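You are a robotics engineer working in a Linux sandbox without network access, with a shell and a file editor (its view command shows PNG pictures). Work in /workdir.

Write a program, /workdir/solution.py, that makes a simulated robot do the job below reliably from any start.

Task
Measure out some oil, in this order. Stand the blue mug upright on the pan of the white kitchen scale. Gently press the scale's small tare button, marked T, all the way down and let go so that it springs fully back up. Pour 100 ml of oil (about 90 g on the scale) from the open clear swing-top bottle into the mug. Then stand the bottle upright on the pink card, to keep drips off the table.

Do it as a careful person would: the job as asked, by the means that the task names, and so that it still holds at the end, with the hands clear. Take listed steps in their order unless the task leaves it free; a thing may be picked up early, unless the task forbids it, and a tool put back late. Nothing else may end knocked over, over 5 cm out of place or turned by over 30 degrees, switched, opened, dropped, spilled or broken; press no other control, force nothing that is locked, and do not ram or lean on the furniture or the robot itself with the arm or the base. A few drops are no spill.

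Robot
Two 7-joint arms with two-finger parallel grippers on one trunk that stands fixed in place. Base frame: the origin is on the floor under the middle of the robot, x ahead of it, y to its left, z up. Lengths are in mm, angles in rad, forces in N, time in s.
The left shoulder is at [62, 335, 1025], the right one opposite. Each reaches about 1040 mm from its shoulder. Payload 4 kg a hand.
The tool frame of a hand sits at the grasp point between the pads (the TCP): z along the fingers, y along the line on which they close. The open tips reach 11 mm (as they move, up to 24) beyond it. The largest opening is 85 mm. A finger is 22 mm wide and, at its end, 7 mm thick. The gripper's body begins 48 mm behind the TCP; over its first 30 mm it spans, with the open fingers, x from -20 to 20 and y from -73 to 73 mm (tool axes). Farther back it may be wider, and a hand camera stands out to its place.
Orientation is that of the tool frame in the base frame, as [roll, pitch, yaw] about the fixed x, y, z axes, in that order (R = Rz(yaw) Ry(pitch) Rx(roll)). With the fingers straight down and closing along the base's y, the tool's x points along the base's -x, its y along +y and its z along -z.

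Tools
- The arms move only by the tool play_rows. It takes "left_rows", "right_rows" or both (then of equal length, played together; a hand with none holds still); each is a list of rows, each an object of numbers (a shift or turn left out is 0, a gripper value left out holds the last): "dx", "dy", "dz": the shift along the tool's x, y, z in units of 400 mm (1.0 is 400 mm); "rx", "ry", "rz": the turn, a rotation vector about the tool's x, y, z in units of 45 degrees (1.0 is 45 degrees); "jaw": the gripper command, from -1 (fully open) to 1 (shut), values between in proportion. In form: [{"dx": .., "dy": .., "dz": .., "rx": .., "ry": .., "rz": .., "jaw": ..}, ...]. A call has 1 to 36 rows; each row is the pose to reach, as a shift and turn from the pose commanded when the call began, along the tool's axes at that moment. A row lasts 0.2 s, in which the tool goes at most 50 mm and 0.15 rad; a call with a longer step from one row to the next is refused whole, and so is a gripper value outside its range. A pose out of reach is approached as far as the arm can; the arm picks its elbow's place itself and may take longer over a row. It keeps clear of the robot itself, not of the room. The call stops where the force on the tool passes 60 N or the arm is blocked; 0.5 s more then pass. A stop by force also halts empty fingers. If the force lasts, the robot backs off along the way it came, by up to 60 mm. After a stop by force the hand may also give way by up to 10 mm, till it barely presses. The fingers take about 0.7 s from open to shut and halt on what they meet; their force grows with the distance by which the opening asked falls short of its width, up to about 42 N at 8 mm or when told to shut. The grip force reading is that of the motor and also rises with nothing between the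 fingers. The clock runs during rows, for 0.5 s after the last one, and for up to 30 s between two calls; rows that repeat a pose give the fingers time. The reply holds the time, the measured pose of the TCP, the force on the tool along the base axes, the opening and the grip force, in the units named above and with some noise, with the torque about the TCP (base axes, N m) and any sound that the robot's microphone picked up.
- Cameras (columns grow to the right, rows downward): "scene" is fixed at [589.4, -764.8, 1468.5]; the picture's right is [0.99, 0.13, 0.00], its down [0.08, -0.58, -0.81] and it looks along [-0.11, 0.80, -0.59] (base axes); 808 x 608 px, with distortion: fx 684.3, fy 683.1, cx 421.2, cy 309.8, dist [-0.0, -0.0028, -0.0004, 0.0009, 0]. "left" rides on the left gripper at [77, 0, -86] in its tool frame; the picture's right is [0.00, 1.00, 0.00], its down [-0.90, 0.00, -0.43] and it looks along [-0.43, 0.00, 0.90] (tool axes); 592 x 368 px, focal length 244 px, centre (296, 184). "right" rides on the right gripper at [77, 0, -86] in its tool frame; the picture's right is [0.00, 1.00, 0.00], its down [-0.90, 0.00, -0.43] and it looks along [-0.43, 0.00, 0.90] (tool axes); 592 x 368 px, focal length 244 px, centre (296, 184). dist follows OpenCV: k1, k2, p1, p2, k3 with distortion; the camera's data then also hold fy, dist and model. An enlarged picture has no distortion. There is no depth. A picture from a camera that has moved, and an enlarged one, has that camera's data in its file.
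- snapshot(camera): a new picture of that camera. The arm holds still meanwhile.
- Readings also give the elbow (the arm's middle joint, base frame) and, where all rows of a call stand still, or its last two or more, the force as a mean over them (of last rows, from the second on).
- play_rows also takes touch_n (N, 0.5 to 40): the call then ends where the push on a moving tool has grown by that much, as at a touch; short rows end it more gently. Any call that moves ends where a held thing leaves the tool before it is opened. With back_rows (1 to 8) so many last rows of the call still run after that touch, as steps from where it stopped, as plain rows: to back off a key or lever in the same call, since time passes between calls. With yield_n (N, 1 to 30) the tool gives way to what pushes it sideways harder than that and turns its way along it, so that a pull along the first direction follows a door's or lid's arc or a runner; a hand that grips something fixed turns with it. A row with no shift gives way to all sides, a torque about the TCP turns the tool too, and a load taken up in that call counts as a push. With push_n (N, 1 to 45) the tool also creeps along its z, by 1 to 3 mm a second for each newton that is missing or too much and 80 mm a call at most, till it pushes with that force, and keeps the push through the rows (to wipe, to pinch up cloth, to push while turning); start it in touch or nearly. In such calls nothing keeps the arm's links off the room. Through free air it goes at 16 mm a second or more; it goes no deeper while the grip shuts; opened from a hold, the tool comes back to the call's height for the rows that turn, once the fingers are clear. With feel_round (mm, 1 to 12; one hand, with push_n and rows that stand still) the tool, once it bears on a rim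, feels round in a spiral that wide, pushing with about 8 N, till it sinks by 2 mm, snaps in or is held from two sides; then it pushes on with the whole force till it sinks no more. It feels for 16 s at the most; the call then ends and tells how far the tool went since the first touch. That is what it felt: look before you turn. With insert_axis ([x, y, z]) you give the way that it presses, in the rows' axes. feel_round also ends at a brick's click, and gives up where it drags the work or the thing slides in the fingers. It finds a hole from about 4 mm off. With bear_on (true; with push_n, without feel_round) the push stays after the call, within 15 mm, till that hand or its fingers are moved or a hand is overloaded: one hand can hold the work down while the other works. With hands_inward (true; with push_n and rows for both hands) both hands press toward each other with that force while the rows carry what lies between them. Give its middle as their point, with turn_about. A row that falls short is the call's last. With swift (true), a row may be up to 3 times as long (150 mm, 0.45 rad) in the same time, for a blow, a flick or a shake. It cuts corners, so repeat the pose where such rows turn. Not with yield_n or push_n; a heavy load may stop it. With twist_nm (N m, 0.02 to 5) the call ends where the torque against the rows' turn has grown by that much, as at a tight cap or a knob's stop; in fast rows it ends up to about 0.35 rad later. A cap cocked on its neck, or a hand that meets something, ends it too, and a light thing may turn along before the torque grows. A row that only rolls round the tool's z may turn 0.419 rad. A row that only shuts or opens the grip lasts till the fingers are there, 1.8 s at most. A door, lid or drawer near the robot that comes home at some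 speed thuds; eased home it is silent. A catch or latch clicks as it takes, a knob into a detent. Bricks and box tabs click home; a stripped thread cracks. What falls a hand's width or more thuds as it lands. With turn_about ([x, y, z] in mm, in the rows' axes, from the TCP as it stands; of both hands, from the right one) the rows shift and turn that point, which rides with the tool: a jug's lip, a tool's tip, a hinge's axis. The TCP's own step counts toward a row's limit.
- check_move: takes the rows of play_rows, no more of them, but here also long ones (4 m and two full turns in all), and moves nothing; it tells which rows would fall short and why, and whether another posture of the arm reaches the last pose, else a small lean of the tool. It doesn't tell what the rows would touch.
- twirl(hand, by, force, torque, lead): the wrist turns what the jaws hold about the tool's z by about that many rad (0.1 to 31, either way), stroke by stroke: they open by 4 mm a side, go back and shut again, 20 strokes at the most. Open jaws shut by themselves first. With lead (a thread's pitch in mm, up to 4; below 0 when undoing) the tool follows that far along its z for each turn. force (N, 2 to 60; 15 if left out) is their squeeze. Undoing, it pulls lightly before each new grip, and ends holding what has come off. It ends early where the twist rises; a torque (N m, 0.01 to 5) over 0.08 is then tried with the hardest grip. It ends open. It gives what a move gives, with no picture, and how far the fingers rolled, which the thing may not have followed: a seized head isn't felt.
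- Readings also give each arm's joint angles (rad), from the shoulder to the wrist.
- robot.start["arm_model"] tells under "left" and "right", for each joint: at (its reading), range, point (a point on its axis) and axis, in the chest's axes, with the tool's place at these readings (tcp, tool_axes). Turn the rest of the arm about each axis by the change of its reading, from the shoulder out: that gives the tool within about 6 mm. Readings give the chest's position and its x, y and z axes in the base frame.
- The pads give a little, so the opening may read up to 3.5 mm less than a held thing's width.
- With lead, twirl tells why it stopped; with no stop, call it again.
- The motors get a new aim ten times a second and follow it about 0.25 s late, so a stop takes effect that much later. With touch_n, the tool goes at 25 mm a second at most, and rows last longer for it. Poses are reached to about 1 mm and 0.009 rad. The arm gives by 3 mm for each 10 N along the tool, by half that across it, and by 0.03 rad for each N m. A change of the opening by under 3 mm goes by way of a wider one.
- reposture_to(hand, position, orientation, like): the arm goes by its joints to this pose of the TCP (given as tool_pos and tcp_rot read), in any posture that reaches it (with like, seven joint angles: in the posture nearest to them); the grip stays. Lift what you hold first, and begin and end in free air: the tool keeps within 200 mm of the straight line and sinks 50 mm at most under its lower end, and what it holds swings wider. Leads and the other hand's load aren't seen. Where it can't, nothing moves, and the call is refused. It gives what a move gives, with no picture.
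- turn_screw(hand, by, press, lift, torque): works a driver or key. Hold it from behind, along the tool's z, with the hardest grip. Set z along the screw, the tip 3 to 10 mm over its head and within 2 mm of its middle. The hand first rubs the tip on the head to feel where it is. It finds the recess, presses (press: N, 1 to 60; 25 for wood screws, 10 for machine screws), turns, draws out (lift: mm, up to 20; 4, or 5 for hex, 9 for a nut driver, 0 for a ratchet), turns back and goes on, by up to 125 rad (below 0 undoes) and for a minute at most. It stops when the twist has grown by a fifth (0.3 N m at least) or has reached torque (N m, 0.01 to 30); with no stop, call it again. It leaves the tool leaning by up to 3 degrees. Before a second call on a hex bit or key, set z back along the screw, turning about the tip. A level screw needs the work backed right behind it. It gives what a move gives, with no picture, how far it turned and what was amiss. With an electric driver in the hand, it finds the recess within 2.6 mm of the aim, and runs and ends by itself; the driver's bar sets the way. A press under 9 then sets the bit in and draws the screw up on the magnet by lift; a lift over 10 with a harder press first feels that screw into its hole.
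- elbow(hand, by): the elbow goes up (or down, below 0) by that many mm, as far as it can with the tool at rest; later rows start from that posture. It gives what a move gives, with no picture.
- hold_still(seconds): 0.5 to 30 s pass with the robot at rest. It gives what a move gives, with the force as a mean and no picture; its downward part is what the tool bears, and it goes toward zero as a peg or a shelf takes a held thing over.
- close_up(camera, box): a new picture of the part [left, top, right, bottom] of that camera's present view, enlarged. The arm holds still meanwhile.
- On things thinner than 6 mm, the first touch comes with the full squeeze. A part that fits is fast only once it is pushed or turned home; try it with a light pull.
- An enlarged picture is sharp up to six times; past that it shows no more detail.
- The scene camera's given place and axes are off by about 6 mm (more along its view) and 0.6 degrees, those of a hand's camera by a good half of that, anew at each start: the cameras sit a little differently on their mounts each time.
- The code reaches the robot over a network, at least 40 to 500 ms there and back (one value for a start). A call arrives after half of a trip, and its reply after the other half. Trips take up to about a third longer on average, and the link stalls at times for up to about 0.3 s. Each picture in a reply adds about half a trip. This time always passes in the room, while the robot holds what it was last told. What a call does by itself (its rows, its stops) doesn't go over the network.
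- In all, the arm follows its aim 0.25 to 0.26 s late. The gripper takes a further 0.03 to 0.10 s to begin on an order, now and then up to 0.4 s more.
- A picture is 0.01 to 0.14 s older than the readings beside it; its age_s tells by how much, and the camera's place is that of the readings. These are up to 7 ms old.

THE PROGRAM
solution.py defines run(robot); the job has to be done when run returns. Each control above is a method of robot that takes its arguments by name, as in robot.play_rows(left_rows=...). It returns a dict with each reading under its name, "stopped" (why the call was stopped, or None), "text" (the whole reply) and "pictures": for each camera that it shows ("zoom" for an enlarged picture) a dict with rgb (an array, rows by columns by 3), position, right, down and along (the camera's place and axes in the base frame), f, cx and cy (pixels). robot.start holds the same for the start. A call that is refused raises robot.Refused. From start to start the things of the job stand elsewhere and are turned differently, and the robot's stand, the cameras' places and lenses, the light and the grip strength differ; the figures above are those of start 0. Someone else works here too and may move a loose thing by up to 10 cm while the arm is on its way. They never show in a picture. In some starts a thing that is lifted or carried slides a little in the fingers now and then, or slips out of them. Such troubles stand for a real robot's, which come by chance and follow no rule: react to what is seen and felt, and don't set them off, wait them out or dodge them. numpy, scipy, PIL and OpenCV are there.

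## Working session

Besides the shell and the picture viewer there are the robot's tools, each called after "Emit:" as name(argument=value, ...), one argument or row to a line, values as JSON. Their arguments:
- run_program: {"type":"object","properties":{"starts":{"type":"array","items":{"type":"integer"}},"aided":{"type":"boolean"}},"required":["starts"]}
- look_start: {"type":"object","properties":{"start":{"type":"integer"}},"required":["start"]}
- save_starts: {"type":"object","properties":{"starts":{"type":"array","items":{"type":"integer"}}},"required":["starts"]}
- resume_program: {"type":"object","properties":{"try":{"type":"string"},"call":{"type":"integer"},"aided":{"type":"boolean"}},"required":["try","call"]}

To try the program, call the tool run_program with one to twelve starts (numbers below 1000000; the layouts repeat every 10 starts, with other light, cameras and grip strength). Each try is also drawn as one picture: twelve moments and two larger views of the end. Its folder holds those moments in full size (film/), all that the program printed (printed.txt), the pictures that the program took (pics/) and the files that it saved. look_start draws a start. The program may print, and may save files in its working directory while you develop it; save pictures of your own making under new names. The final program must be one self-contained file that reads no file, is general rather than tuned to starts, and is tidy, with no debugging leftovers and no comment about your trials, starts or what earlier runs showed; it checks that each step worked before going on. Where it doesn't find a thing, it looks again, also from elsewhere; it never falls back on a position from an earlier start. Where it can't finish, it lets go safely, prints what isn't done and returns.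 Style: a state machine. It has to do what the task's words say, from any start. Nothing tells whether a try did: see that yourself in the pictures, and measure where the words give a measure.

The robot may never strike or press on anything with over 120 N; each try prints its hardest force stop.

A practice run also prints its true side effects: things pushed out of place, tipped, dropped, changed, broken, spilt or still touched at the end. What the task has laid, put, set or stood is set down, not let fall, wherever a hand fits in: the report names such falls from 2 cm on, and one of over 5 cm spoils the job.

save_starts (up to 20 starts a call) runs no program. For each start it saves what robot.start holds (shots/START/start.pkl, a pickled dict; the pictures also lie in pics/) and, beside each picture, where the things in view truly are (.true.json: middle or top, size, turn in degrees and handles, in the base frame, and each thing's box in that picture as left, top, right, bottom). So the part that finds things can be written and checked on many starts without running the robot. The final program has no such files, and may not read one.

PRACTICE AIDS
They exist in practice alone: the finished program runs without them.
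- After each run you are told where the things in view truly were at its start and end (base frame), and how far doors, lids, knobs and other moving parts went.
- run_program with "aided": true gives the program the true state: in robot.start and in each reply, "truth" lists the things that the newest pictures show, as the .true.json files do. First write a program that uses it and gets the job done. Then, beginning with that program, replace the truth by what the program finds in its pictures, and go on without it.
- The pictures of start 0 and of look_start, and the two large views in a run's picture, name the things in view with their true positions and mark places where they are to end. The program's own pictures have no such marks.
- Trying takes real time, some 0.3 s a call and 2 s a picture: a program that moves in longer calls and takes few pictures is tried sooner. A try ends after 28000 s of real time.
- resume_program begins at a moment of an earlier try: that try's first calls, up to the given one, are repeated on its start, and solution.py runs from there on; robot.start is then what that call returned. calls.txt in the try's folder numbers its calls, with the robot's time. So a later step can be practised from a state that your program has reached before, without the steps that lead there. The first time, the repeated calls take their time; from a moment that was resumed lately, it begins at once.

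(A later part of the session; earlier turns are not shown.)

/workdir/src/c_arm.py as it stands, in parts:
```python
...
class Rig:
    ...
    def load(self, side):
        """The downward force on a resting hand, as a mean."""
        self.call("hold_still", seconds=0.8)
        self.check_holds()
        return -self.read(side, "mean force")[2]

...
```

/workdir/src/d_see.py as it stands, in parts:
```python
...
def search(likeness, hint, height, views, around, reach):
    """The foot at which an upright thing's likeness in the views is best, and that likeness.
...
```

```bash
cd /workdir && head -c 29000 src/g_job.py
```

```text
# ---------------------------------------------------------------- poses

# Joint angles that name an arm's postures: fingers down, and fingers level.
STEEP = {"left": (0.2, 0.4, 0.0, 1.0, 0.0, 1.1, 0.0), "right": (0.0, 0.4, 0.0, 1.0, 0.0, 1.1, 0.0)}
LYING = {"left": (-0.9, 1.2, -1.2, 1.5, -0.8, 0.5, 2.1), "right": (0.46, 0.91, -0.18, 1.58, -0.65, -1.1, 0.5)}

OPEN, SHUT = -1.0, 1.0
HIGH = TABLE + 430                  # a hand this high is above everything on the table
MUG_GRIP, MUG_LEAN, MUG_LIFT = 75.0, 20.0, 36.0
NECK_GRIP, BOTTLE_LIFT = 241.0, 28.0
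POUR_HEADING = -75.0                # the way the bottle tips
NECK_HEADING = POUR_HEADING + 15    # the left hand's fingers on the neck as it pours
NECK_HEADINGS = {"left": (-60, -70, -50, -80, -40, -90, -30, -100), "right": (20, 10, 30, 0, 40, -10, 50, -20)}
HANDOVER_AT = (185.0, -70.0)        # from the scale's middle, where the bottle changes hands
LIFT_REACH = {"left": 845.0, "right": 805.0}    # farther out, an arm bears only part of the bottle
OIL_GRAMS, MOST_TILT = 91, 96.0
STREAM_GRAMS = 3                    # the scale reads this much more while oil runs
NECK_WIDTH = 35.0
SHUT_TIPS = 23.5                    # how far the shut fingers reach beyond the grasp point
PRESS_FORCE = 4.0                   # well over what the button's spring bears at its stop


def best_of(options, name):
    """The best of (merit, ...) tuples, less its merit; earlier ones are liked a little better."""
    usable = [(merit - 0.025 * place, choice) for place, (merit, *choice) in enumerate(options) if merit > 0]
    if not usable:
        raise Trouble(f"there is no free {name}")
    return max(usable, key=lambda option: option[0])[1]


def vantage(side, point):
    """A high pose from which the hand's camera has the point in view."""
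    across = max(point[1] + 200, 200) if side == "left" else min(point[1] - 60, -200)
    return Pose(np.array([np.clip(point[0] - 240, 240, 720), across, HIGH]), leaning(0, 33))


def pour_poses(mug, tilt, gap=0.0):
    """Both hands' poses for a tilt of the bottle; the lip comes over the mug as it tips."""
    ahead = level(POUR_HEADING)
    axis, under = cos(tilt) * UP + sin(tilt) * ahead, cos(tilt) * ahead - sin(tilt) * UP
    across = np.cross(axis, under)
    lip = at_height(mug - ahead * (8 + 200 * max(0, 1 - sin(tilt) / sin(75))),
                    TABLE + max(150, 80 + 215 * cos(tilt) + BOTTLE_RADIUS * sin(tilt)))
    base = lip - 12 * under - BOTTLE_HEIGHT * axis
    turn = NECK_HEADING - POUR_HEADING
    prop = axes((across * cos(20) - axis * sin(20)) * cos(8) + under * sin(8), -under)
    return {"left": Pose(base + NECK_GRIP * axis, axes(under * cos(turn) + across * sin(turn), axis)),
            "right": Pose(base + 45 * axis + (BOTTLE_RADIUS + gap) * under - 11 * prop[:, 0], prop)}


# ---------------------------------------------------------------- the job

class Job:
    """The job as a state machine: each state is a method that returns the next state."""

    MOST_TROUBLES, MOST_VISITS = 6, 30

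    def __init__(self, robot):
        self.rig = Rig(robot)
        self.scale = self.mug = self.bottle = self.card = self.clutter = None
        self.postures = dict.fromkeys(SIDES)
        self.tilt = None            # of the bottle, while the right hand props it
        self.flow_tilt = None       # at which the oil last ran
        self.mug_heading = None     # of the right hand as it stands the mug down
        self.grams = 0
        self.tared = self.poured = False
        self.troubles = 0

    def run(self):
        state, visits = self.survey, Counter()
        while state is not None:
            name = state.__name__
            visits[name] += 1
            try:
                if visits[name] > self.MOST_VISITS:
                    self.troubles = self.MOST_TROUBLES
                    raise Trouble("no headway")
                state = state()
            except Trouble as trouble:
                print(f"Trouble in {name}: {trouble}")
                self.troubles += 1
                self.let_go()
                go_on = self.troubles < self.MOST_TROUBLES and not self.rig.holds
                state = self.survey if go_on else self.give_up

    # ------------------------------------------------------------ what is known

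    @property
    def mug_stands_on_pan(self):
        return (self.mug is not None and self.mug.foot[2] == PAN_TOP
                and apart(self.mug.foot, self.scale.point(PAN_AT)) < 35)

    @property
    def bottle_stands_on_card(self):
        return self.bottle is not None and self.card is not None and apart(self.bottle, self.card) < 25

    @property
    def carrier(self):
        """The hand that is to take the bottle."""
        handed_over = apart(self.bottle, self.scale.point(HANDOVER_AT)) < 60
        return "left" if handed_over or self.rig.arms["left"].reach(self.bottle) < LIFT_REACH["left"] else "right"

    def next_step(self):
        if not self.mug_stands_on_pan:
            return self.take_mug
        if not self.tared:
            return self.tare
        if not (self.poured and self.bottle_stands_on_card):
            return self.take_bottle
        return self.finish

    # ------------------------------------------------------------ states

    def survey(self):
        """Sweep both hand cameras over the table, on other lanes after each trouble."""
        rig = self.rig
        lanes = {side: y + (0, -70, 70)[self.troubles % 3] for side, y in zip(SIDES, (210, -210))}

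        def stop(side, x):
            R = leaning(0, np.interp(x, (260, 740), (30, 50)))
            return Pose(np.array([x, lanes[side], HIGH + 114]) - R @ CAMERA_AT, R)

        if not any(self.postures.values()):
            rig.move_both({side: Pose(np.array([380, 1.4 * lanes[side], HIGH]), rig.told[side].R)
                           for side in SIDES}, give=100)
        for side in SIDES:
            self.steepen(side, stop(side, 740))
        sweeps = {side: [] for side in SIDES}
        for x in range(740, 259, -80):
            rig.move_both({side: stop(side, x) for side in SIDES})
            for side in SIDES:
                sweeps[side].append(rig.look(side))
        for side, sweep in sweeps.items():
            if side not in rig.cameras:
                rig.cameras[side] = Calibration(sweep)
                sweeps[side] = [rig.cameras[side].apply(view) for view in sweep]

        views, middle, reach = sweeps["left"] + sweeps["right"], np.array([700, -50, TABLE]), (450, 560)
        self.scale = need(find_scale(views, middle, reach), "the scale")
        self.mug = need(find_mug(views, self.scale.middle, (80, 60)) or find_mug(views, middle, reach), "the mug")
        self.bottle = need(find_bottle(views, middle, reach, self.grams), "the bottle")
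        self.note_card(find_card(views, middle, reach))
        self.clutter = Clutter(sweeps.values(), self.mug, self.bottle)
        return self.next_step()

    def take_mug(self):
        rig = self.rig
        self.steepen("left", vantage("left", self.scale.middle))
        grasp, self.mug_heading = self.choose_mug_grasp()
        for distance, reach in ((170, 130), (75, 60)):
            rig.move("right", grasp.backed(distance), settle=2)
            before = self.mug
            self.mug = need(find_mug([rig.look("right")], before.foot, (reach, reach)), "the mug")
            if apart(self.mug.foot, before.foot) > 20 or abs(wrapped(self.mug.handle - before.handle)) > 20:
                rig.move("right", grasp.backed(170))
                return self.take_mug
            grasp = Pose(self.mug.foot + UP * MUG_GRIP, grasp.R)
        self.grasp("right", grasp, 2 * MUG_RADIUS, TABLE + MUG_GRIP + MUG_LIFT)
        return self.place_mug

    def place_mug(self):
        rig = self.rig

        def way_to_pan():
            over = Pose(self.scale.point(PAN_AT, rig.told["right"].p[2]), leaning(self.mug_heading, MUG_LEAN))
            return self.clutter.widest_way(rig.told["right"], over, MUG_RADIUS + 20)

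        self.carry("right", [pose for pose in way_to_pan() if apart(pose.p, self.scale.middle) > 240])
        scale = find_scale([rig.look("left")], self.scale.middle, (240, 220))
        if scale is not None and apart(scale.middle, self.scale.middle) > 15:
            self.scale = scale
        self.carry("right", way_to_pan())
        foot = at_height(rig.told["right"].p, PAN_TOP)
        self.set_down("right", PAN_TOP + MUG_GRIP)
        self.mug = need(find_mug([rig.look("right")], foot, (40, 40)), "the mug on the pan")
        self.steepen("right", vantage("right", self.bottle))
        return self.next_step()

    def tare(self):
        rig = self.rig
        R = leaning(self.scale.heading - 10, 0)
        above = Pose(self.scale.point(BUTTON_AT, BUTTON_TOP + 140), R)
        self.steepen("left", above.raised(120))
        rig.move("left", above, settle=2)
        button = need(find_button(rig.look("left"), self.scale, 25), "the tare button")
        self.scale = self.scale.with_button_at(button)
        touch = Pose(button + UP * SHUT_TIPS, R)
        rig.grip("left", SHUT)
        rig.move("left", touch.raised(8), step=20, settle=2)
        rest = rig.load("left")
        rig.move("left", touch.raised(-4), step=1, touch_n=1.5)
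        while rest - rig.load("left") < PRESS_FORCE:
            if rig.told["left"].p[2] < touch.p[2] - 10:
                raise Trouble("the tare button was not felt")
            rig.move("left", rig.told["left"].raised(-1.2))
        rig.move("left", touch.raised(15), step=4)
        rig.move("left", above, settle=2)
        rig.grip("left", OPEN)
        for shift in ((0, 0, 0), (-35, 0, 0), (-35, 45, 0), (0, 45, 40)):
            rig.move("left", above.shifted(shift))
            grams = self.read_scale("left")
            if grams is not None:
                break
        if need(grams, "the display") > 1:
            return self.tare
        self.tared = True
        self.steepen("left", vantage("left", self.scale.middle))
        return self.next_step()

    def take_bottle(self):
        rig, side = self.rig, self.carrier
        for other in SIDES:
            if other != side and self.postures[other] is LYING:
                rig.move(other, self.lying_rest(other))
        self.lay(side)
        grasp = self.choose_neck_grasp(side)
        for look, reach in ((grasp.backed(150).raised(50), 130), (grasp.backed(105), 60)):
            rig.move(side, look.shifted(self.bottle + UP * NECK_GRIP - grasp.p), settle=2)
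            before = self.bottle
            self.bottle = need(find_bottle([rig.look(side)], before, (reach, reach), self.grams), "the bottle")
            if apart(self.bottle, before) > 25:
                rig.move(side, grasp.backed(150).raised(50))
                return self.take_bottle
        grasp = Pose(self.bottle + UP * NECK_GRIP, grasp.R)
        self.grasp(side, grasp, NECK_WIDTH, self.carrying(side, grasp).p[2])
        if side == "right":
            return self.bring_bottle
        return self.place_bottle if self.poured else self.prop_bottle

    def bring_bottle(self):
        foot, heading = self.choose_place("right", self.scale.point(HANDOVER_AT, TABLE), 24)
        self.carry("right", self.bottle_way("right", foot, heading))
        self.set_down("right", TABLE + NECK_GRIP)
        self.bottle = foot
        return self.next_step()

    def prop_bottle(self):
        """Set the right hand's shut fingers under the bottle's body, and tip it to short of pouring."""
        rig = self.rig
        upright = pour_poses(self.mug.foot, 0)["left"]
        self.carry("left", self.bottle_way("left", upright.p, NECK_HEADING) + [upright])
        self.lay("right")
        rig.move("right", self.prop_ready(), jaw=SHUT)
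        rig.move("right", pour_poses(self.mug.foot, 0, gap=25)["right"], step=15)
        self.tilt = 0.0
        rig.move("right", pour_poses(self.mug.foot, 0)["right"], step=4)
        self.tip_to(58)
        if rig.load("left") > 10:
            raise Trouble("the bottle does not rest on the right hand")
        view = rig.zoom("left", self.mug.foot + UP * MUG_HEIGHT, 90)
        self.mug = need(find_mug([view], self.mug.foot, (12, 12)), "the mug under the bottle")
        self.tip_to(74)
        button = find_button(rig.look("left"), self.scale, 15)
        if button is not None:
            self.scale = self.scale.with_button_at(button)
        return self.weigh

    def weigh(self):
        """Read the scale while no oil runs; tipping back moves any glare off the display."""
        self.rig.call("hold_still", seconds=2)
        while (grams := self.read_scale("left")) is None:
            if self.tilt < 55:
                raise Trouble("the display cannot be read")
            self.tip_to(self.tilt - 4)
        if grams > self.grams + 40 or grams < self.grams - 15:
            raise Trouble(f"the display shows {grams} g, which cannot be the oil")
        self.grams = grams
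        self.poured = grams >= OIL_GRAMS - 3
        return self.right_bottle if self.poured else self.pour

    def pour(self):
        """Tip on in small steps, holding the flow to a rate that falls as the amount is neared."""
        rig = self.rig
        self.tip_to(max(self.tilt, 74) if self.flow_tilt is None else self.flow_tilt - 0.6)
        then, rate, misses = rig.readings["t"], 0.0, 0
        while (missing := OIL_GRAMS + STREAM_GRAMS - self.grams) > rate / 2 and missing > 0 and misses < 2:
            if self.tilt > MOST_TILT:
                raise Trouble("no oil arrives in the mug")
            wanted = np.clip(missing / 6, 1.0, 4.5)
            step = 0.6 if self.grams < 2 else np.clip((wanted - rate) * 0.09, -1.2, 0.4)
            self.tip_to(self.tilt + (step if misses == 0 else 0.2))
            grams, now = self.read_scale("left"), rig.readings["t"]
            if grams is None or not -10 <= grams - self.grams <= 15 * (now - then):
                misses += 1
            else:
                rate = (grams - self.grams) / (now - then)
                self.grams, then, misses = grams, now, 0
        self.flow_tilt = self.tilt
        self.tip_to(self.tilt - 7, step=3)
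        return self.weigh

    def right_bottle(self):
        self.unprop()
        self.steepen("right", vantage("right", self.card))
        return self.place_bottle

    def place_bottle(self):
        rig = self.rig
        self.note_card(find_card([rig.look("right")], self.card, (190, 190)))
        way = self.bottle_way("left", *self.choose_place("left", self.card, 8))
        self.carry("left", [pose for pose in way if apart(pose.p, self.card) > 190])
        self.note_card(find_card([rig.look("right")], self.card, (190, 190)))
        foot, heading = self.choose_place("left", self.card, 8)
        self.carry("left", self.bottle_way("left", foot, heading))
        self.set_down("left", TABLE + NECK_GRIP)
        self.bottle = need(find_bottle([rig.look("left")], foot, (40, 40), self.grams), "the bottle on the card")
        rig.move("left", self.lying_rest("left"))
        self.note_card(find_card([rig.look("right")], self.card, (190, 190)))
        return self.next_step()

    def finish(self):
        print(f"Done: {self.grams} g of oil are in the mug, and the bottle stands on the card.")

    def give_up(self):
        placed = self.scale is not None and self.mug_stands_on_pan
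        steps = {"standing the mug on the scale": placed, "taring": self.tared,
                 f"pouring ({self.grams} g so far)": self.poured,
                 "standing the bottle on the card": self.poured and self.bottle_stands_on_card}
        print("Not done:", "; ".join(name for name, done in steps.items() if not done) or "the last check")

    # ------------------------------------------------------------ choices

    def choose_mug_grasp(self):
        """The grasp beside the handle that leaves the arm most room, and the heading to end with."""
        def option(offset):
            grasp = Pose(self.mug.foot + UP * MUG_GRIP, leaning(self.mug.handle + offset, MUG_LEAN))
            heading = np.clip(offset - 35, 0, 80)
            end = Pose(self.scale.point(PAN_AT, PAN_TOP + MUG_GRIP), leaning(heading, MUG_LEAN))
            path = self.through("right", grasp.backed(170), grasp, end, end.backed(100))
            return self.merit("right", path), grasp, heading
        return best_of(map(option, (10, -10, 30, -25, 45, 155, 135, 175)), "grasp on the mug")

    def choose_neck_grasp(self, side):
        def option(heading):
            grasp = Pose(self.bottle + UP * NECK_GRIP, lying(heading))
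            path = self.through(side, grasp.backed(150).raised(50), grasp.backed(105), grasp, grasp.raised(BOTTLE_LIFT))
            return self.merit(side, path), grasp
        return best_of(map(option, NECK_HEADINGS[side]), "grasp on the bottle")[0]

    def choose_place(self, side, middle, reach):
        """The spot within reach of a point that has most room for the bottle, and the hand's heading there."""
        spots = flat_grid(middle, (reach, reach), 4.0).reshape(-1, 3)
        room = self.clutter.body_room(spots, BOTTLE_RADIUS, scale_fence(self.scale)).clip(max=20)
        foot = spots[np.argmax(room - 0.3 * np.linalg.norm(spots - middle, axis=1))]

        def option(heading):
            end = Pose(foot + UP * NECK_GRIP, lying(heading))
            return self.merit(side, self.through(side, end, end.backed(120))), foot, heading
        return best_of(map(option, NECK_HEADINGS[side]), "place for the bottle")

    def through(self, side, *poses):
        return [pose for a, b in itertools.pairwise((self.rig.told[side], *poses))
                for pose in a.line_to(b, step=40, turn=15)]

    def merit(self, side, path):
        """Up to 1 for a path that keeps well off the joints' limits and the clutter; below 0 if it cannot."""
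        return min(1, self.rig.room(side, path) / 0.35 - 0.01, (self.clutter.path_room(path[len(path) // 4:]) + 10) / 45)

    # ------------------------------------------------------------ skills

    def note_card(self, card):
        """Keep the card's last known place while something hides it."""
        self.card = need(self.card if card is None else card, "the card")

    def read_scale(self, side):
        return read_display(self.rig.zoom(side, self.scale.point(DISPLAY_AT), 50), self.scale)

    def lying_rest(self, side):
        if side == "right":
            return Pose(np.array([640, -200, HIGH - 30]), lying(10))
        return Pose(self.scale.point((-115, 345), HIGH - 40), lying(NECK_HEADING))

    def steepen(self, side, pose):
        """Bring a hand to a high pose with its fingers down."""
        rig = self.rig
        if self.postures[side] is STEEP:
            if rig.told[side].p[2] < HIGH - 170:
                rig.move(side, Pose(at_height(rig.told[side].p, HIGH - 150), rig.told[side].R))
            rig.move(side, pose, settle=2)
            return
        if self.postures[side] is LYING:
            rig.move(side, self.lying_rest(side), give=60)
        rig.reposture(side, pose, STEEP[side])
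        self.postures[side] = STEEP

    def lay(self, side):
        """Bring an arm into the posture with its fingers level."""
        if self.postures[side] is not LYING:
            self.rig.reposture(side, self.lying_rest(side), LYING[side])
            self.postures[side] = LYING

    def grasp(self, side, pose, width, height):
        """Close in along the fingers, grip, lift to a height, and check that the thing came along."""
        rig = self.rig
        rig.move(side, pose.backed(65), step=10)
        if rig.move(side, pose, step=5, settle=2, touch_n=4):
            raise Trouble("the fingers met something on their way in")
        rig.grip(side, SHUT)
        if abs(rig.read(side, "width") - width) > 6:
            raise Trouble(f"the {side} hand closed on {rig.read(side, 'width'):.0f} mm, not {width:.0f}")
        rig.holds[side] = rig.read(side, "width")
        rig.move(side, Pose(at_height(pose.p, height), pose.R), step=6, settle=6)
        if rig.load(side) < 1.5:
            raise Trouble(f"the {side} hand has lifted no weight")

    def carry(self, side, way):
        if way:
            self.rig.play({side: way + way[-1:] * 2})

    def carrying(self, side, pose):
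        """A pose on the neck, raised as far as the arm can raise the bottle there."""
        beyond = self.rig.arms[side].reach(pose.p) - LIFT_REACH[side]
        return Pose(at_height(pose.p, TABLE + NECK_GRIP + np.interp(beyond, (0, 25), (BOTTLE_LIFT, 15))), pose.R)

    def bottle_way(self, side, foot, heading):
        goal = self.carrying(side, Pose(foot, lying(heading)))
        way = self.clutter.widest_way(self.rig.told[side], goal, BOTTLE_RADIUS, scale_fence(self.scale))
        return [self.carrying(side, pose) for pose in way]

    def set_down(self, side, height):
        """Lower the held thing until it is borne, at about this height of the hand; then leave it."""
        rig = self.rig
        weight = rig.load(side)
        lowest = Pose(at_height(rig.told[side].p, height - 8), rig.told[side].R)
        press = 1.0 if self.postures[side] is STEEP else 3.0
        for _ in range(4):
            touched = rig.move(side, lowest, step=2, touch_n=2)
            if touched:
                rig.move(side, rig.told[side].raised(-press))
            if rig.load(side) < weight - 1.2:
                return self.release(side)
        raise Trouble(f"nothing bears what the {side} hand holds")

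    def release(self, side):
        self.rig.holds.pop(side, None)
        self.rig.grip(side, OPEN)
        self.rig.move(side, self.rig.told[side].backed(110), step=12, settle=2)

    def prop_ready(self):
        return pour_poses(self.mug.foot, 0, gap=25)["right"].backed(110).raised(60)

    def tip_to(self, tilt, step=2.0):
        tilts = np.linspace(self.tilt, tilt, int(abs(tilt - self.tilt) // step) + 2)[1:]
        for part in np.array_split(tilts, len(tilts) // 15 + 1):
            poses = [pour_poses(self.mug.foot, angle) for angle in part]
            self.rig.play({side: [pose[side] for pose in poses] for side in SIDES}, give=25)
            self.tilt = part[-1]

    def unprop(self):
        """Tip the bottle back upright and take the right hand from under it."""
        if "left" in self.rig.holds:
            self.tip_to(0)
            self.rig.move("right", pour_poses(self.mug.foot, 0, gap=25)["right"], step=8)
        self.tilt = None
        self.rig.move("right", self.prop_ready(), step=15)
        self.rig.grip("right", OPEN)

    def let_go(self):
        """After a trouble: stand down whatever is held, and take the hands away from it."""
        def free(side):
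            if side in self.rig.holds:
                self.set_down(side, TABLE + (MUG_GRIP if self.postures[side] is STEEP else NECK_GRIP))
            elif self.rig.told[side].p[2] < HIGH - 120:
                self.release(side)

        actions = [partial(free, side) for side in SIDES]
        for action in actions if self.tilt is None else [self.unprop, actions[0]]:
            try:
                action()
            except Trouble as trouble:
                print(f"Trouble while letting go: {trouble}")


def run(robot):
    Job(robot).run()
```

```bash
cd /workdir && cat dev/aid.py; cat dev/mk2.sh dev/sh.sh; cat dev/off.py dev/data.py dev/t27.py dev/t10.py
```

```text
# ======== dev harness
import json, time
np.set_printoptions(precision=1,suppress=True,linewidth=200)
T={}; LOG=[]; RIG=[]; TR=open('trace.txt','w'); SC=[0]
_s=search
def search(*a):
    r=_s(*a); SC[0]=r[1]; return r
_call=Rig.call
def call(self,name,**k):
    if not RIG: RIG.append(self)
    r=_call(self,name,**k)
    for t in r.get('truth',[]) or []: T[t['name']]=t
    if r.get('stopped') and 'as much as' not in r['stopped']: print('   stop:',r['stopped'][:250])
    if 'left_tool_pos' in r: TR.write(f"{r['t']} {name} "+' | '.join(f"{s} p{self.read(s,'tool_pos')} F{np.array(r.get(s+'_mean force',r[s+'_ft_force']))} M{r[s+'_wrist_torque']} w{r[s+'_width']} q{self.read(s,'joint angles')}" for s in SIDES if name!='play_rows' or s+'_rows' in k)+(' '+str(r.get('sound') or ''))+(f" B{T['swing-top bottle']['foot_top_z'][0]},{T['swing-top bottle']['tilt']}" if 'swing-top bottle' in T else '')+'\n'); TR.flush()
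    if name in ('snapshot','close_up'):
        LOG.append({'cam':k['camera'],'kind':name,'truth':{n:T.get(n) for n in ('mug','swing-top bottle','order card','kitchen scale pan')}}); json.dump(LOG,open('log.json','w'))
    return r
Rig.call=call
def tmug():
    m=T['mug']; return Mug(at_height(np.array(m['centre'])-19*level(m['yaw']),m['foot_top_z'][0]),m['yaw'])
_fm,_fb,_fc,_fs=find_mug,find_bottle,find_card,find_scale
def find_mug(views,around,reach):
    m=_fm(views,around,reach)
    if 'mug' not in T: print('   mug',m); return m
    t=tmug(); print('   mug',len(views),None if m is None else ((m.foot-t.foot),round(wrapped(m.handle-t.handle))),round(SC[0],2),'true',t.foot,t.handle)
    if OVERRIDE: return t if abs(t.foot[2]-around[2])<5 and apart(t.foot,around)<reach[0]*1.5 else None
    return m
def find_bottle(views,around,reach,g):
    m=_fb(views,around,reach,g)
    if 'swing-top bottle' not in T: print('   bottle',m); return m
    t=at_height(T['swing-top bottle']['centre'],TABLE); print('   bottle',len(views),None if m is None else m-t,round(SC[0],2),'true',t,T['swing-top bottle']['tilt'])
    return t if OVERRIDE else m
def find_card(views,around,reach):
    m=_fc(views,around,reach)
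    if 'order card' not in T: print('   card',m); return m
    t=at_height(T['order card']['centre'],TABLE); print('   card',len(views),None if m is None else m-t,'true',t)
    return t if OVERRIDE else m
def find_scale(views,around,reach):
    m=_fs(views,around,reach)
    if 'kitchen scale pan' not in T: print('   scale',m); return m
    t=Scale(at_height(T['kitchen scale pan']['top'],PAN_TOP)-[18,0,0],0.0); print('   scale',len(views),None if m is None else (m.middle-t.middle,round(m.heading,1)),'true',t.middle)
    return t if OVERRIDE and m is None else m
_ci=Calibration.__init__
def ci(self,v): _ci(self,v); print('   cal',self.shift,self.gain)
Calibration.__init__=ci
_w=Job.weigh
def weigh(self):
    if self.grams>20:
        for _ in range(3): self.read_scale('left')
    return _w(self)
Job.weigh=weigh
def wrap(name):
    f=getattr(Job,name)
    def g(self,*a,**k):
        if name in STATES: print(f"[{self.rig.readings['t']}] {name}")
        r=f(self,*a,**k)
        if name=='read_scale': print(f"   t={self.rig.readings['t']} tilt {self.tilt and round(self.tilt,2)} reads {r}")
        if name.startswith('choose'): print('   ',name,[round(heading_of(x.R[:,2])) if isinstance(x,Pose) else x for x in ([r] if isinstance(r,Pose) else r)])
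        if 0 and name in('set_down','grasp'): print('   ',name,a[0],self.rig.pose(a[0]).p,self.rig.read(a[0],'width'),self.rig.read(a[0],'joint angles'))
        return r
    g.__name__=name; setattr(Job,name,g)
STATES='survey take_mug place_mug tare take_bottle bring_bottle prop_bottle weigh pour right_bottle place_bottle let_go'.split()
for n in STATES+'read_scale choose_mug_grasp choose_neck_grasp choose_place set_down grasp'.split(): wrap(n)
_best=best_of
def best_of(options,name):
    o=list(options); print('    merits',np.round([x[0] for x in o],2).tolist()); return _best(o,name)

_run=run
def run(robot):
    import io,contextlib,sys
    buf=open('out.txt','w')
    with contextlib.redirect_stdout(buf): _run(robot)
    buf.close()
    for l in open('out.txt'):
        if l.startswith(('Trouble','Done','Not done','   stop')): print(l.rstrip())
#!/bin/sh
cd /workdir
case $1 in
 final) cat src/*.py > solution.py;;
 over) (cat src/*.py dev/aid.py; echo OVERRIDE=True) > solution.py;;
 *) (cat src/*.py dev/aid.py; echo OVERRIDE=False) > solution.py;;
esac
python -m py_compile solution.py
#!/bin/sh
# compact view of out.txt
for r in "$@"; do echo "== $r"; sed -E 's/ +t=[0-9.]+ tilt ([0-9.]+|None) reads /@\1:/; s/array//g; s/np\.(int|float)64//g; s/  +/ /g' runs/$r/out.txt | tr '\n' ' ' | sed -E 's/ @/@/g; s/(@[0-9.]+:0){3,}/@..0/g; s/\[([0-9]+)\.[0-9]\] /\n[\1] /g'; echo; done
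import glob,json,os,sys,time
for f in sorted(glob.glob('/workdir/src/[a-g]_*.py')): exec(open(f).read())
np.set_printoptions(precision=1,suppress=True,linewidth=170)
def loadview(f):
    c=json.load(open(f.replace('.png','.json'))); c['rgb']=cv2.imread(f)[...,::-1]; v=View(c); v.file=f; return v
def pics(run,cam=''): return sorted(glob.glob(f'{run}/pics/*{cam}.png'))
def survey(run):
    L=[loadview(f) for f in pics(run,'left')[1:8]]; R=[loadview(f) for f in pics(run,'right')[1:8]]
    return L,R
def truth(run): return json.load(open(f'{run}/truth.json'))
def save(im,name='a'): cv2.imwrite(f'/workdir/tmp/{name}.png',np.nan_to_num(im).clip(0,255).astype(np.uint8)[...,::-1] if im.ndim==3 else im)
def tile(ims,cols):
    ims=[np.nan_to_num(np.asarray(i,np.float32)) for i in ims]; ims=[i if i.ndim==3 else np.dstack([i]*3) for i in ims]
    H=max(i.shape[0] for i in ims); W=max(i.shape[1] for i in ims)
    ims=[np.pad(i,((0,H-i.shape[0]+2),(0,W-i.shape[1]+2),(0,0))) for i in ims]
    while len(ims)%cols: ims.append(0*ims[0])
    return np.vstack([np.hstack(ims[i:i+cols]) for i in range(0,len(ims),cols)])
def toolof(v):
    c=unit([-0.43,0,0.9]); Rc=np.column_stack([[0,1,0],np.cross(c,[0,1,0]),c])
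    R=v.R@Rc.T; return Pose(v.position-R@np.array([77,0,-86.]),R)
def loadview(f,hand=True):
    c=json.load(open(f.replace('.png','.json'))); c['rgb']=cv2.imread(f)[...,::-1]; v=View(c)
    if hand and not f.endswith(('zoom.png','scene.png')): v=View(c,toolof(v))
    v.file=f; return v
def calibrated(run,n=7):
    out=[];cals={}
    for side in SIDES:
        V=[loadview(f) for f in pics(run,side)[1:n+1]]; cal=Calibration(V); cals[side]=cal; out.append([cal.apply(v) for v in V])
    return out[0],out[1],cals
def allviews(run):
    "every picture of a harness run, calibrated, with the truth at that time"
    log=json.load(open(f'{run}/log.json')); F=[f for f in pics(run) if not os.path.basename(f).startswith('000')]
    assert len(F)==len(log),(len(F),len(log))
    V=[loadview(f) for f in F]
    for v,l in zip(V,log): v.side=l['cam']; v.kind=l['kind']; v.T=l['truth']
    for side in SIDES:
        own=[v for v in V if v.side==side]; cal=Calibration(own[:7])
        for v in own: cal.apply(v)
    return V
def tmug(v):
    m=v.T['mug']; return Mug(at_height(np.array(m['centre'])-19*level(m['yaw']),m['foot_top_z'][0]),m['yaw'])
def tbottle(v): return at_height(v.T['swing-top bottle']['centre'],800)
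def crop(v,im,P,h=45,size=290):
    u,w=v.pixels(P).astype(int); im=im if im.ndim==3 else np.dstack([im*255]*3)
    im=np.where(v.clear[...,None],im,im*0.5+[60,0,0])
    if not(0<=u<592 and 0<=w<368): return np.zeros((size,size,3))
    return cv2.resize(np.pad(im,((h,h),(h,h),(0,0)))[w:w+2*h,u:u+2*h].astype(np.float32),(size,size),interpolation=cv2.INTER_CUBIC)
exec(open('/workdir/dev/off.py').read())
def cases(runs):
    "(tag, views, true foot, grams) for surveys and close looks"
    for run in runs:
        if '013' in run:
            T=truth(run); L,R,_=calibrated(run); yield run[-2:]+'S',L+R,at_height(T['swing-top bottle']['centre'],800),0,at_height(T['kitchen scale pan']['top'],800)-[18,0,0]; continue
        V=allviews(run); zs=[i for i,v in enumerate(V) if v.kind=='close_up']; i=0
        last=max([z for z in zs if z-3 in zs] or [999])
        while i<len(V):
            v=V[i]; g=91 if i>last else 0
            if v.kind=='snapshot' and abs(v.position[2]-1344)<8 and i+13<len(V) and [w.side for w in V[i:i+14]]==list(SIDES)*7:
                yield f'{run[-2:]}S{i}',V[i:i+14],tbottle(V[i+13]),g,at_height(V[i+13].T['kitchen scale pan']['top'],800)-[18,0,0]; i+=14; continue
            if v.kind=='snapshot' and abs(v.tool.R[2,2])<0.1 and v.tool.R[2,0]>0.9:
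                yield f'{run[-2:]}c{i}',[v],tbottle(v),g,at_height(v.T['kitchen scale pan']['top'],800)-[18,0,0]
            i+=1
exec(open('/workdir/dev/data.py').read())
import re
ims=[]
for tag,V,B,g,S in cases(['runs/019_start45']):
    if len(V)>1:
        G=flat_grid(S+[150,-50,15],(330,330),1.2)
        im=np.dstack([overhead(V,lambda v:v.rgb[...,k],G) for k in range(3)]); gr=overhead(V,lambda v:v.green,G)
        if tag.endswith('S0'):
            im2=im.copy(); im2[gr>0.5]=(0,255,0)
            for l in open('runs/019_start45/trace.txt'):
                m=re.match(r'([\d.]+) play_rows (\w+) p\[ *([-\d.]+) +([-\d.]+) +([-\d.]+)',l)
                if m and 'w3' in l and 160<float(m[1])<360 and '|' not in l:
                    print(l[:70],l[-16:-1]); cv2.circle(im2,((np.array([float(m[3]),float(m[4])])-G[0,0,:2])/1.2).astype(int).tolist(),40,(255,0,0) if m[2]=='left' else (0,0,255),1)
            ims+=[im[::-1],im2[::-1]]
        else: ims.append(im[::-1])
save(tile(ims,2))
exec(open('/workdir/dev/off.py').read())
def draw(c,extra=()):
    im=np.zeros((220,320,3),np.uint8); i=((c.tops[:,:2]-c.CORNER)//5).astype(int)
    im[i[:,0],i[:,1]]=cv2.applyColorMap(((c.tops[:,2]-790)/400*255).clip(0,255).astype(np.uint8)[:,None],cv2.COLORMAP_TURBO)[:,0,::-1]
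    im=cv2.resize(im,None,fx=2,fy=2,interpolation=0)
    for pts,r,col in extra:
        for p in pts: cv2.circle(im,tuple(int(v) for v in ((p[:2]-c.CORNER)/2.5)[::-1]),int(r/2.5),col,1)
    return im[::-1,::-1]
if __name__=='__main__':
  out=[]
  for s in (30,33,35,36):
    run=f'runs/013_start{s}'; T=truth(run); L,R,cals=calibrated(run); t=time.time()
    B=at_height(T['swing-top bottle']['centre'],800); M=at_height(T['mug']['centre'],800)-19*level(T['mug']['yaw'])
    c=Clutter([L,R],Mug(M,0),B); t1=time.time(); sc=Scale(at_height(T['kitchen scale pan']['top'],818)-[18,0,0],0)
    st=pour_poses(sc.point(PAN_AT),0)['left'].p
    w=c.widest_way(Pose(B+UP*269,lying(10)),Pose(at_height(st,1069),lying(50)),48.5,scale_fence(sc)); t2=time.time()
    w2=c.widest_way(Pose(at_height(st,1069),lying(-60)),Pose(at_height(T['order card']['centre'],1069),lying(-70)),48.5,scale_fence(sc))
    print(t1-t,t2-t1,len(w),c.path_room(w),c.body_room(np.array([p.p for p in w]),48.5,[]).min(),c.body_room(np.array([p.p for p in w2]),48.5,[]).min())
    out.append(draw(c,[(scale_fence(sc)[0],0,(90,90,90)),([p.p for p in w],0,(255,255,255)),([p.p for p in w2],0,(255,0,255)),([B,st,w2[-1].p],48,(255,255,0))]))
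  save(tile(out,2))
```

```bash
cd /workdir && ls runs | tail -30; dev/sh.sh 019_start45; df -h /workdir | tail -1
```

```text
010_start10
011_start10
012_start20
012_start21
012_start22
012_start23
012_start24
012_start25
012_start26
012_start27
012_start28
012_start29
013_start30
013_start31
013_start33
013_start34
013_start35
013_start36
013_start37
013_start39
014_start40
014_start46
015_start40
015_start46
016_start40
017_start40
018_start40
019_start42
019_start43
019_start45
== 019_start45

[0] survey  cal [1. 1.8 7. ] [1. 1. 1.1]  cal [-3.2 2.4 -2.6] [1. 1. 1.1]  scale 14 (([-4., -1., 0.]), 0.0) true [550. 50. 818.]  mug 14 None 0.0 true [ 501.4 -304.2 800. ] 40.0  mug 14 (([-0.2, -0.1, 0. ]), 2) 0.93 true [ 501.4 -304.2 800. ] 40.0  bottle 14 [-3.4 2.1 0. ] 0.63 true [ 934. -217. 800.] 0  card 14 [-1. 0. 0.] true [ 670. -120. 800.] 
[37] take_mug  merits [-2.87, 1.0, -2.87, 1.0, -2.87, -2.87, -2.87, -2.87]  choose_mug_grasp [32, (0)]  mug 1 (([-0.9, 0.4, 0. ]), -1) 1.0 true [ 501.4 -304.2 800. ] 40.0  mug 1 (([-0.5, 0.1, 0. ]), -1) 1.0 true [ 501.4 -304.2 800. ] 40.0 
[83] place_mug  scale 1 (([-5., -0., 0.]), 0.0) true [550. 50. 818.]  mug 1 (([0. , 1.4, 0. ]), -2) 0.67 true [564.2 49.4 818. ] 8.0 
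[109] tare@None:0 
[141] take_bottle  merits [0.24, 0.57, -0.02, 0.66, -0.4, 0.52, -0.79, 0.23]  choose_neck_grasp [0]  bottle 1 [ 0.6 -3.2 0. ] 0.77 true [ 934. -217. 800.] 0  bottle 1 [ 3.5 -1.4 0. ] 0.79 true [ 934. -217. 800.] 0 
[164] bring_bottle  merits [0.67, 0.93, 0.69, 1.0, 0.96, 1.0, 1.0, 0.91]  choose_place [([734., -20., 800.]), 0] 
[184] take_bottle  merits [1.0, 1.0, 0.85, 1.0, 0.67, 1.0, -2.87, -2.87]  choose_neck_grasp [-60]  bottle 1 [-3.7 -0.5 0. ] 0.77 true [743. -20. 800.] 0  bottle 1 [-1.7 0.4 0. ] 0.78 true [743. -20. 800.] 0 
[213] prop_bottle  mug 1 (([-0.2, 1.4, 0. ]), 1) 0.92 true [564.2 49.4 818. ] 8.0 
[244] weigh@74.0:0 
[247] pour@..0@86.0:3@86.1:9@85.83:14@85.74:17@85.84:20@85.91:22@86.12:24@86.36:25@86.66:29@86.62:33@86.62:37@86.63:41@86.67:43@86.85:47@86.86:51@86.9:53@87.11:57@87.06:60@87.17:63@87.27:65@87.45:66@87.76:70@87.72:75@87.44:78@87.38:81@87.28:84@87.13:86@87.02:86@87.14:87@87.15:87@87.25:88@87.24:89@87.23:90@87.21:90@87.3:91@87.29:92@87.28:93@87.26:93@87.35:94 
[300] weigh@80.35:95@80.35:95@80.35:94@80.35:91 
[303] right_bottle 
[330] place_bottle  card 1 [-1. 0. 0.] true [ 670. -120. 800.]  merits [0.82, 0.76, 0.53, 1.0, 0.57, 1.0, 0.64, 1.0]  choose_place [([ 669., -112., 800.]), -80]  card 1 [-1. 0. 0.] true [ 670. -120. 800.]  merits [0.77, 1.0, 0.42, 1.0, 0.29, 1.0, 0.39, 1.0]  choose_place [([ 669., -112., 800.]), -70]  bottle 1 [ 1.3 40.9 0. ] 0.5 true [ 667. -114. 800.] 0  card 1 None true [ 670. -120. 800.] 
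[360] take_bottle  merits [1.0, 1.0, 0.63, 1.0, 0.22, 1.0, -2.87, 1.0]  choose_neck_grasp [-60]  bottle 1 [-23.5 39.7 0. ] 0.57 true [ 667. -114. 800.] 0  bottle 1 [-20.1 53.2 0. ] 0.54 true [ 667. -114. 800.] 0 Trouble in take_bottle: the left hand closed on 0 mm, not 35 
[372] let_go 
[377] survey  scale 14 (([-3., -1., 0.]), 0.0) true [550. 50. 818.]  mug 14 (([-2.7, 0.1, 0. ]), -2) 0.65 true [564.2 49.4 818. ] 8.0  bottle 14 [ 42.7 -388.7 0. ] 0.42 true [ 667. -114. 800.] 0  card 14 None true [ 670. -120. 800.] 
[404] take_bottle  merits [0.48, 0.32, 0.59, 0.1, 0.66, -2.87, 0.52, -2.87]  choose_neck_grasp [40]  bottle 1 [ 48. -458.5 0. ] 0.45 true [ 667. -114. 800.] 0 
[427] take_bottle  merits [1.0, 1.0, 1.0, 0.71, 1.0, 0.25, 0.69, 0.07]  choose_neck_grasp [20]  bottle 1 [ 20.5 -448.4 0. ] 0.58 true [ 667. -114. 800.] 0 
[430] take_bottle  merits [1.0, 1.0, 1.0, 0.48, 1.0, 0.01, 0.75, -2.87]  choose_neck_grasp [20]  bottle 1 [ 16.2 -446.4 0. ] 0.63 true [ 667. -114. 800.] 0  bottle 1 [ 15.7 -448. 0. ] 0.63 true [ 667. -114. 800.] 0 Trouble in take_bottle: the right hand closed on 0 mm, not 35 
[440] let_go 
[445] survey  scale 14 (([-3., -1., 0.]), 0.0) true [550. 50. 818.]  mug 14 (([-3.2, 2.1, 0. ]), -2) 0.72 true [564.2 49.4 818. ] 8.0  bottle 14 [-1.7 -0.6 0. ] 0.29 true [ 667. -114. 800.] 0  card 14 None true [ 670. -120. 800.] Done: 91 g of oil are in the mug, and the bottle stands on the card. 
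/dev/vda        252G  2.1G   80G   3% /
```

```bash
cd /workdir && ls shots/5 shots/5/pics; python - <<'E'
import json,glob
for s in range(10):
    T={}
    for f in glob.glob(f'shots/{s}/pics/*.true.json')+glob.glob(f'shots/{s}/*.true.json'):
        d=json.load(open(f))
        for t in (d if isinstance(d,list) else d.get('things',d)):
            T[t['name']]=t
    S=[T['kitchen scale pan']['top'][0]-18,T['kitchen scale pan']['top'][1]]
    print(s,S)
    if s in (0,5):
        for n,t in T.items():
            c=t.get('centre') or t.get('top')
            print('   ',n,[round(c[0]-S[0]),round(c[1]-S[1])],t.get('size'),t.get('yaw'),t.get('foot_top_z'))
    else:
        for n,t in T.items():
            c=t.get('centre') or t.get('top')
            if abs(c[0]-S[0]-200)<130 and abs(c[1]-S[1]+60)<200 and 'scale' not in n: print('   ',n,[round(c[0]-S[0]),round(c[1]-S[1])],t.get('size'),t.get('yaw'),t.get('foot_top_z'))
E
```

```text
shots/5:
pics
start.pkl

shots/5/pics:
000_left.json
000_left.png
000_left.true.json
000_right.json
000_right.png
000_right.true.json
000_scene.json
000_scene.png
000_scene.true.json
0 [600.0, 100.0]
    mug [-178, -368] [116.0, 78.0, 95.0] 123.0 [800.0, 895.0]
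    kitchen scale pan [18, 0] [146.0, 140.0] -90.0 None
    kitchen scale tare button [-86, -55] None None None
    swing-top bottle [209, -147] [97.0, 97.0, 260.0] 7.0 [800.0, 1060.0]
    order card [-28, -276] [127.0, 76.0, 0.0] -26.0 [800.0, 800.0]
    kitchen scale [0, 0] [170.0, 220.0, 18.0] -90.0 [800.0, 818.0]
1 [550.0, 150.0]
2 [500.0, 100.0]
    swing-top bottle [265, -192] [97.0, 97.0, 260.0] -90.0 [800.0, 1060.0]
    order card [120, -170] [127.0, 76.0, 0.0] 0.0 [800.0, 800.0]
3 [600.0, 100.0]
    order card [120, -170] [127.0, 76.0, 0.0] 0.0 [800.0, 800.0]
4 [550.0, 100.0]
    swing-top bottle [274, -170] [97.0, 97.0, 260.0] -97.0 [800.0, 1060.0]
    order card [120, -170] [127.0, 76.0, 0.0] 0.0 [800.0, 800.0]
5 [550.0, 50.0]
    mug [-34, -342] [116.0, 78.0, 95.0] 40.0 [800.0, 895.0]
    kitchen scale pan [18, 0] [146.0, 140.0] -90.0 None
    kitchen scale tare button [-86, -55] None None None
    swing-top bottle [384, -267] [97.0, 97.0, 260.0] 129.0 [800.0, 1060.0]
    order card [120, -170] [127.0, 76.0, 0.0] 0.0 [800.0, 800.0]
    kitchen scale [0, 0] [170.0, 220.0, 18.0] -90.0 [800.0, 818.0]
    bottle cap [147, -359] [24.0, 24.0, 18.0] 108.0 [885.0, 903.0]
    dropper cap [145, -320] [24.0, 24.0, 125.0] 73.0 [813.0, 937.0]
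    oil bottle [107, -345] [44.0, 44.0, 112.0] 3.0 [807.0, 919.0]
6 [500.0, 50.0]
7 [550.0, 50.0]
    swing-top bottle [272, -166] [97.0, 97.0, 260.0] -10.0 [800.0, 1060.0]
    bottle stopper [254, -133] None None None
    wire lever [282, -185] None None None
8 [550.0, 100.0]
9 [500.0, 100.0]
    swing-top bottle [265, -191] [97.0, 97.0, 260.0] -90.0 [800.0, 1060.0]
    order card [120, -170] [127.0, 76.0, 0.0] 0.0 [800.0, 800.0]
    wire lever [248, -204] None None None
```

View /workdir/tmp/a.png

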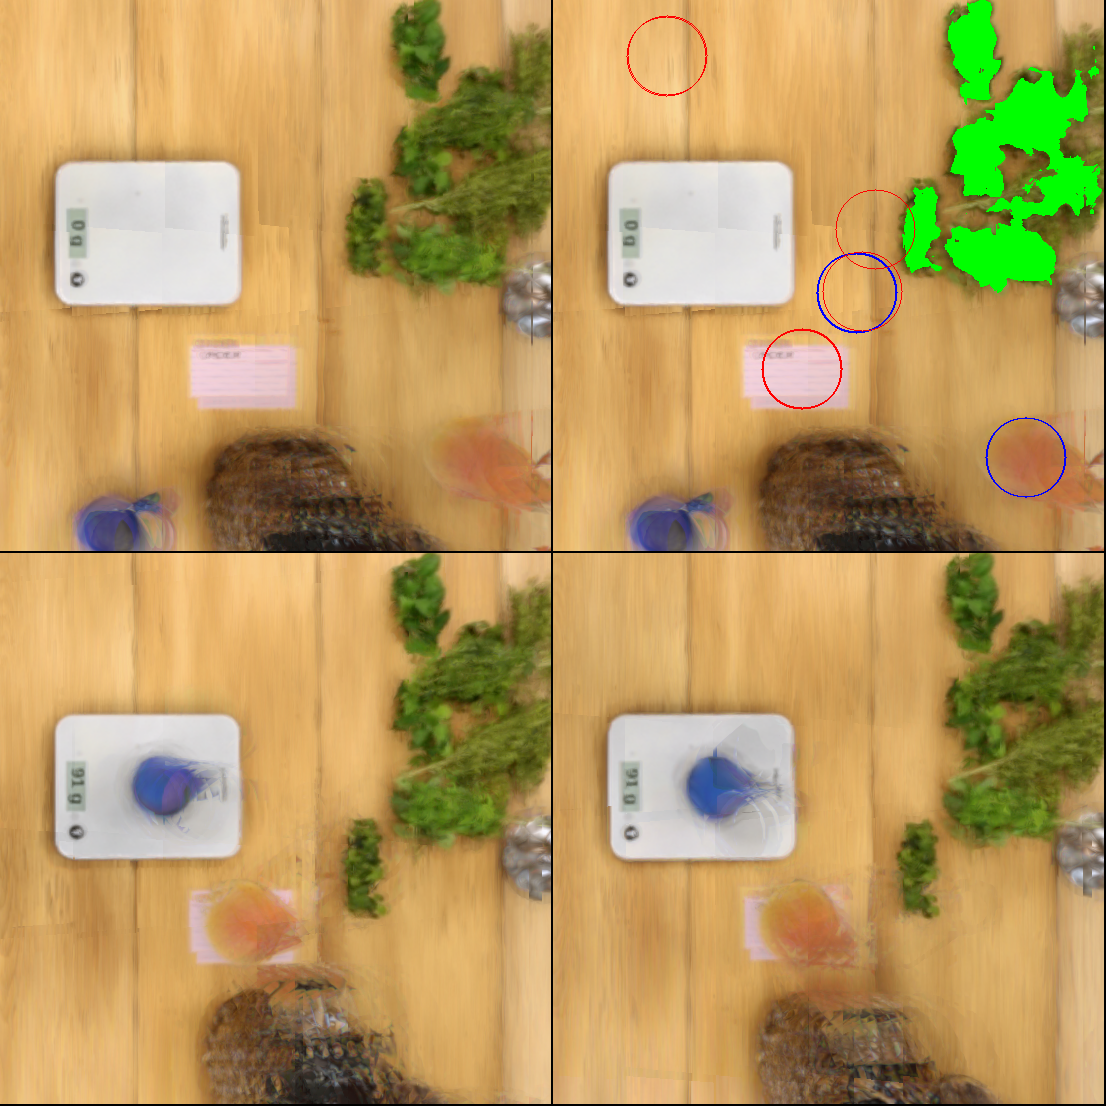

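```bash
cd /workdir && for r in 019_start45 019_start43 019_start42; do echo == $r; python - <<E
import re
last=None
for l in open('runs/$r/trace.txt'):
    t=float(l.split()[0]); b=re.search(r'B([\d.]+),(\S+)',l)
    m=re.findall(r'(left|right) p\[ *([-\d.]+) +([-\d.]+) +([-\d.]+) *\] F\[([^\]]*)\].*?w([\d.]+)',l)
    m=[x for x in m if 25<float(x[5])<45]
    if m and b and float(b[2])<10 and t<362:
        x=m[0]; s=f"{t} {l.split()[1][:4]} {x[0][0]} ({float(x[1]):.0f},{float(x[2]):.0f},{float(x[3]):.0f}) w{x[5]} foot{float(b[1])-800:.0f} grip{float(x[3])-float(b[1]):.0f} tilt{b[2]}"
        if s.split()[3:]!=last: print(s)
        last=s.split()[3:]
E
done
```

```text
== 019_start45
160.3 play r (937,-218,1041) w33.4 foot0 grip241 tilt0
162.7 play r (938,-218,1041) w33.4 foot0 grip241 tilt0
172.4 play r (734,-20,1069) w33.3 foot22 grip247 tilt3
173.8 hold r (734,-20,1069) w33.3 foot21 grip248 tilt3
177.2 play r (734,-20,1046) w33.3 foot-1 grip247 tilt3
178.2 play r (735,-20,1046) w33.3 foot-1 grip247 tilt3
208.6 play l (742,-19,1041) w34.4 foot0 grip241 tilt0
212.1 play l (742,-19,1068) w34.1 foot23 grip245 tilt0
222.2 play l (508,264,1068) w33.0 foot19 grip249 tilt0
223.8 play l (507,264,1075) w33.0 foot27 grip248 tilt0
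313.7 play l (507,263,1075) w33.0 foot23 grip252 tilt2
330.6 repo l (506,263,1075) w33.0 foot24 grip251 tilt1
338.3 play l (757,55,1069) w33.0 foot18 grip251 tilt1
344.8 play l (669,-112,1070) w32.5 foot11 grip259 tilt1
348.2 play l (669,-111,1059) w32.5 foot0 grip259 tilt1
349.2 play l (668,-112,1058) w32.5 foot0 grip258 tilt1
== 019_start43
167.7 play r (935,-161,1041) w34.2 foot0 grip241 tilt0
179.8 play r (785,29,1066) w34.2 foot22 grip244 tilt2
181.4 hold r (785,29,1065) w34.2 foot22 grip243 tilt2
184.9 play r (786,30,1043) w34.2 foot-1 grip244 tilt2
185.9 play r (786,29,1043) w34.2 foot-1 grip244 tilt2
216.5 play l (795,24,1041) w33.9 foot0 grip241 tilt0
220.1 play l (795,25,1068) w33.9 foot27 grip241 tilt0
230.4 play l (560,312,1069) w33.9 foot28 grip241 tilt0
231.6 play l (560,313,1076) w33.9 foot35 grip241 tilt0
328.8 play l (561,310,1076) w33.6 foot34 grip242 tilt1
346.0 repo l (560,310,1077) w33.6 foot34 grip243 tilt1
354.4 play l (813,90,1069) w33.6 foot26 grip243 tilt1
360.6 play l (718,-66,1069) w33.6 foot26 grip243 tilt0
== 019_start42
187.4 play l (767,-94,1041) w33.9 foot0 grip241 tilt0
191.3 play l (766,-96,1070) w33.9 foot28 grip242 tilt0
193.0 hold l (766,-95,1070) w33.9 foot28 grip242 tilt0
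202.2 play l (563,306,1069) w33.0 foot24 grip245 tilt1
205.7 play l (463,311,1076) w33.0 foot30 grip246 tilt1
320.8 play l (463,307,1076) w33.0 foot25 grip251 tilt2
340.3 repo l (463,307,1076) w33.0 foot26 grip250 tilt1
348.2 play l (706,109,1068) w33.0 foot16 grip252 tilt2
355.9 play l (621,-63,1070) w33.0 foot18 grip252 tilt1
360.6 play l (621,-64,1051) w33.0 foot0 grip251 tilt1
```

```bash
cd /workdir && ls runs/019_start45/ runs/019_start45/film; ls runs/019_start45/pics | grep -v json | tr '\n' ' '; head -30 runs/019_start45/calls.txt | cut -c1-200
```

```text
runs/019_start45/:
calls.txt
film
film.png
log.json
out.txt
pics
printed.txt
solution.py
trace.txt

runs/019_start45/film:
00_0s.png
01_27s.png
02_72s.png
03_94s.png
04_120s.png
05_142s.png
06_182s.png
07_222s.png
08_276s.png
09_324s.png
10_423s.png
11_471s.png
000_left.png 000_right.png 000_scene.png 007_left.png 008_right.png 010_left.png 011_right.png 013_left.png 015_right.png 017_left.png 018_right.png 021_left.png 022_right.png 024_left.png 025_right.png 028_left.png 029_right.png 033_right.png 036_right.png 045_left.png 055_right.png 062_left.png 081_zoom.png 088_right.png 090_right.png 110_left.png 112_left.png 130_zoom.png 132_left.png 134_zoom.png 138_zoom.png 140_zoom.png 142_zoom.png 144_zoom.png 146_zoom.png 148_zoom.png 150_zoom.png 152_zoom.png 154_zoom.png 156_zoom.png 158_zoom.png 160_zoom.png 162_zoom.png 164_zoom.png 167_zoom.png 169_zoom.png 171_zoom.png 173_zoom.png 175_zoom.png 177_zoom.png 179_zoom.png 181_zoom.png 183_zoom.png 185_zoom.png 187_zoom.png 189_zoom.png 191_zoom.png 193_zoom.png 195_zoom.png 197_zoom.png 200_zoom.png 202_zoom.png 204_zoom.png 206_zoom.png 208_zoom.png 210_zoom.png 212_zoom.png 214_zoom.png 216_zoom.png 218_zoom.png 220_zoom.png 222_zoom.png 224_zoom.png 226_zoom.png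 228_zoom.png 230_zoom.png 232_zoom.png 235_zoom.png 237_zoom.png 239_zoom.png 241_zoom.png 243_zoom.png 245_zoom.png 247_zoom.png 249_zoom.png 251_zoom.png 253_zoom.png 255_zoom.png 257_zoom.png 258_zoom.png 259_zoom.png 261_zoom.png 272_right.png 274_right.png 283_left.png 285_right.png 288_left.png 290_left.png 301_left.png 302_right.png 304_left.png 305_right.png 307_left.png 308_right.png 310_left.png 311_right.png 313_left.png 314_right.png 316_left.png 317_right.png 319_left.png 320_right.png 324_right.png 327_right.png 330_right.png 332_right.png 343_left.png 344_right.png 346_left.png 347_right.png 349_left.png 350_right.png 352_left.png 353_right.png 355_left.png 356_right.png 359_left.png 360_right.png 362_left.png 363_right.png 1 2.6 s play_rows
2 13.0 s reposture_to
3 21.8 s reposture_to
4 23.0 s play_rows
5 23.1 s snapshot
6 23.1 s snapshot
7 24.7 s play_rows
8 24.8 s snapshot
9 24.8 s snapshot
10 26.8 s play_rows
11 26.9 s snapshot
12 27.4 s snapshot
13 29.4 s play_rows
14 29.4 s snapshot
15 30.2 s snapshot
16 32.0 s play_rows
17 32.1 s snapshot
18 32.6 s snapshot
19 34.7 s play_rows
20 34.7 s snapshot
21 35.2 s snapshot
22 37.2 s play_rows
23 37.2 s snapshot
24 37.6 s snapshot
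25 66.5 s play_rows
26 70.5 s play_rows
27 70.5 s snapshot
28 72.4 s play_rows
29 72.4 s snapshot
30 73.7 s play_rows
```

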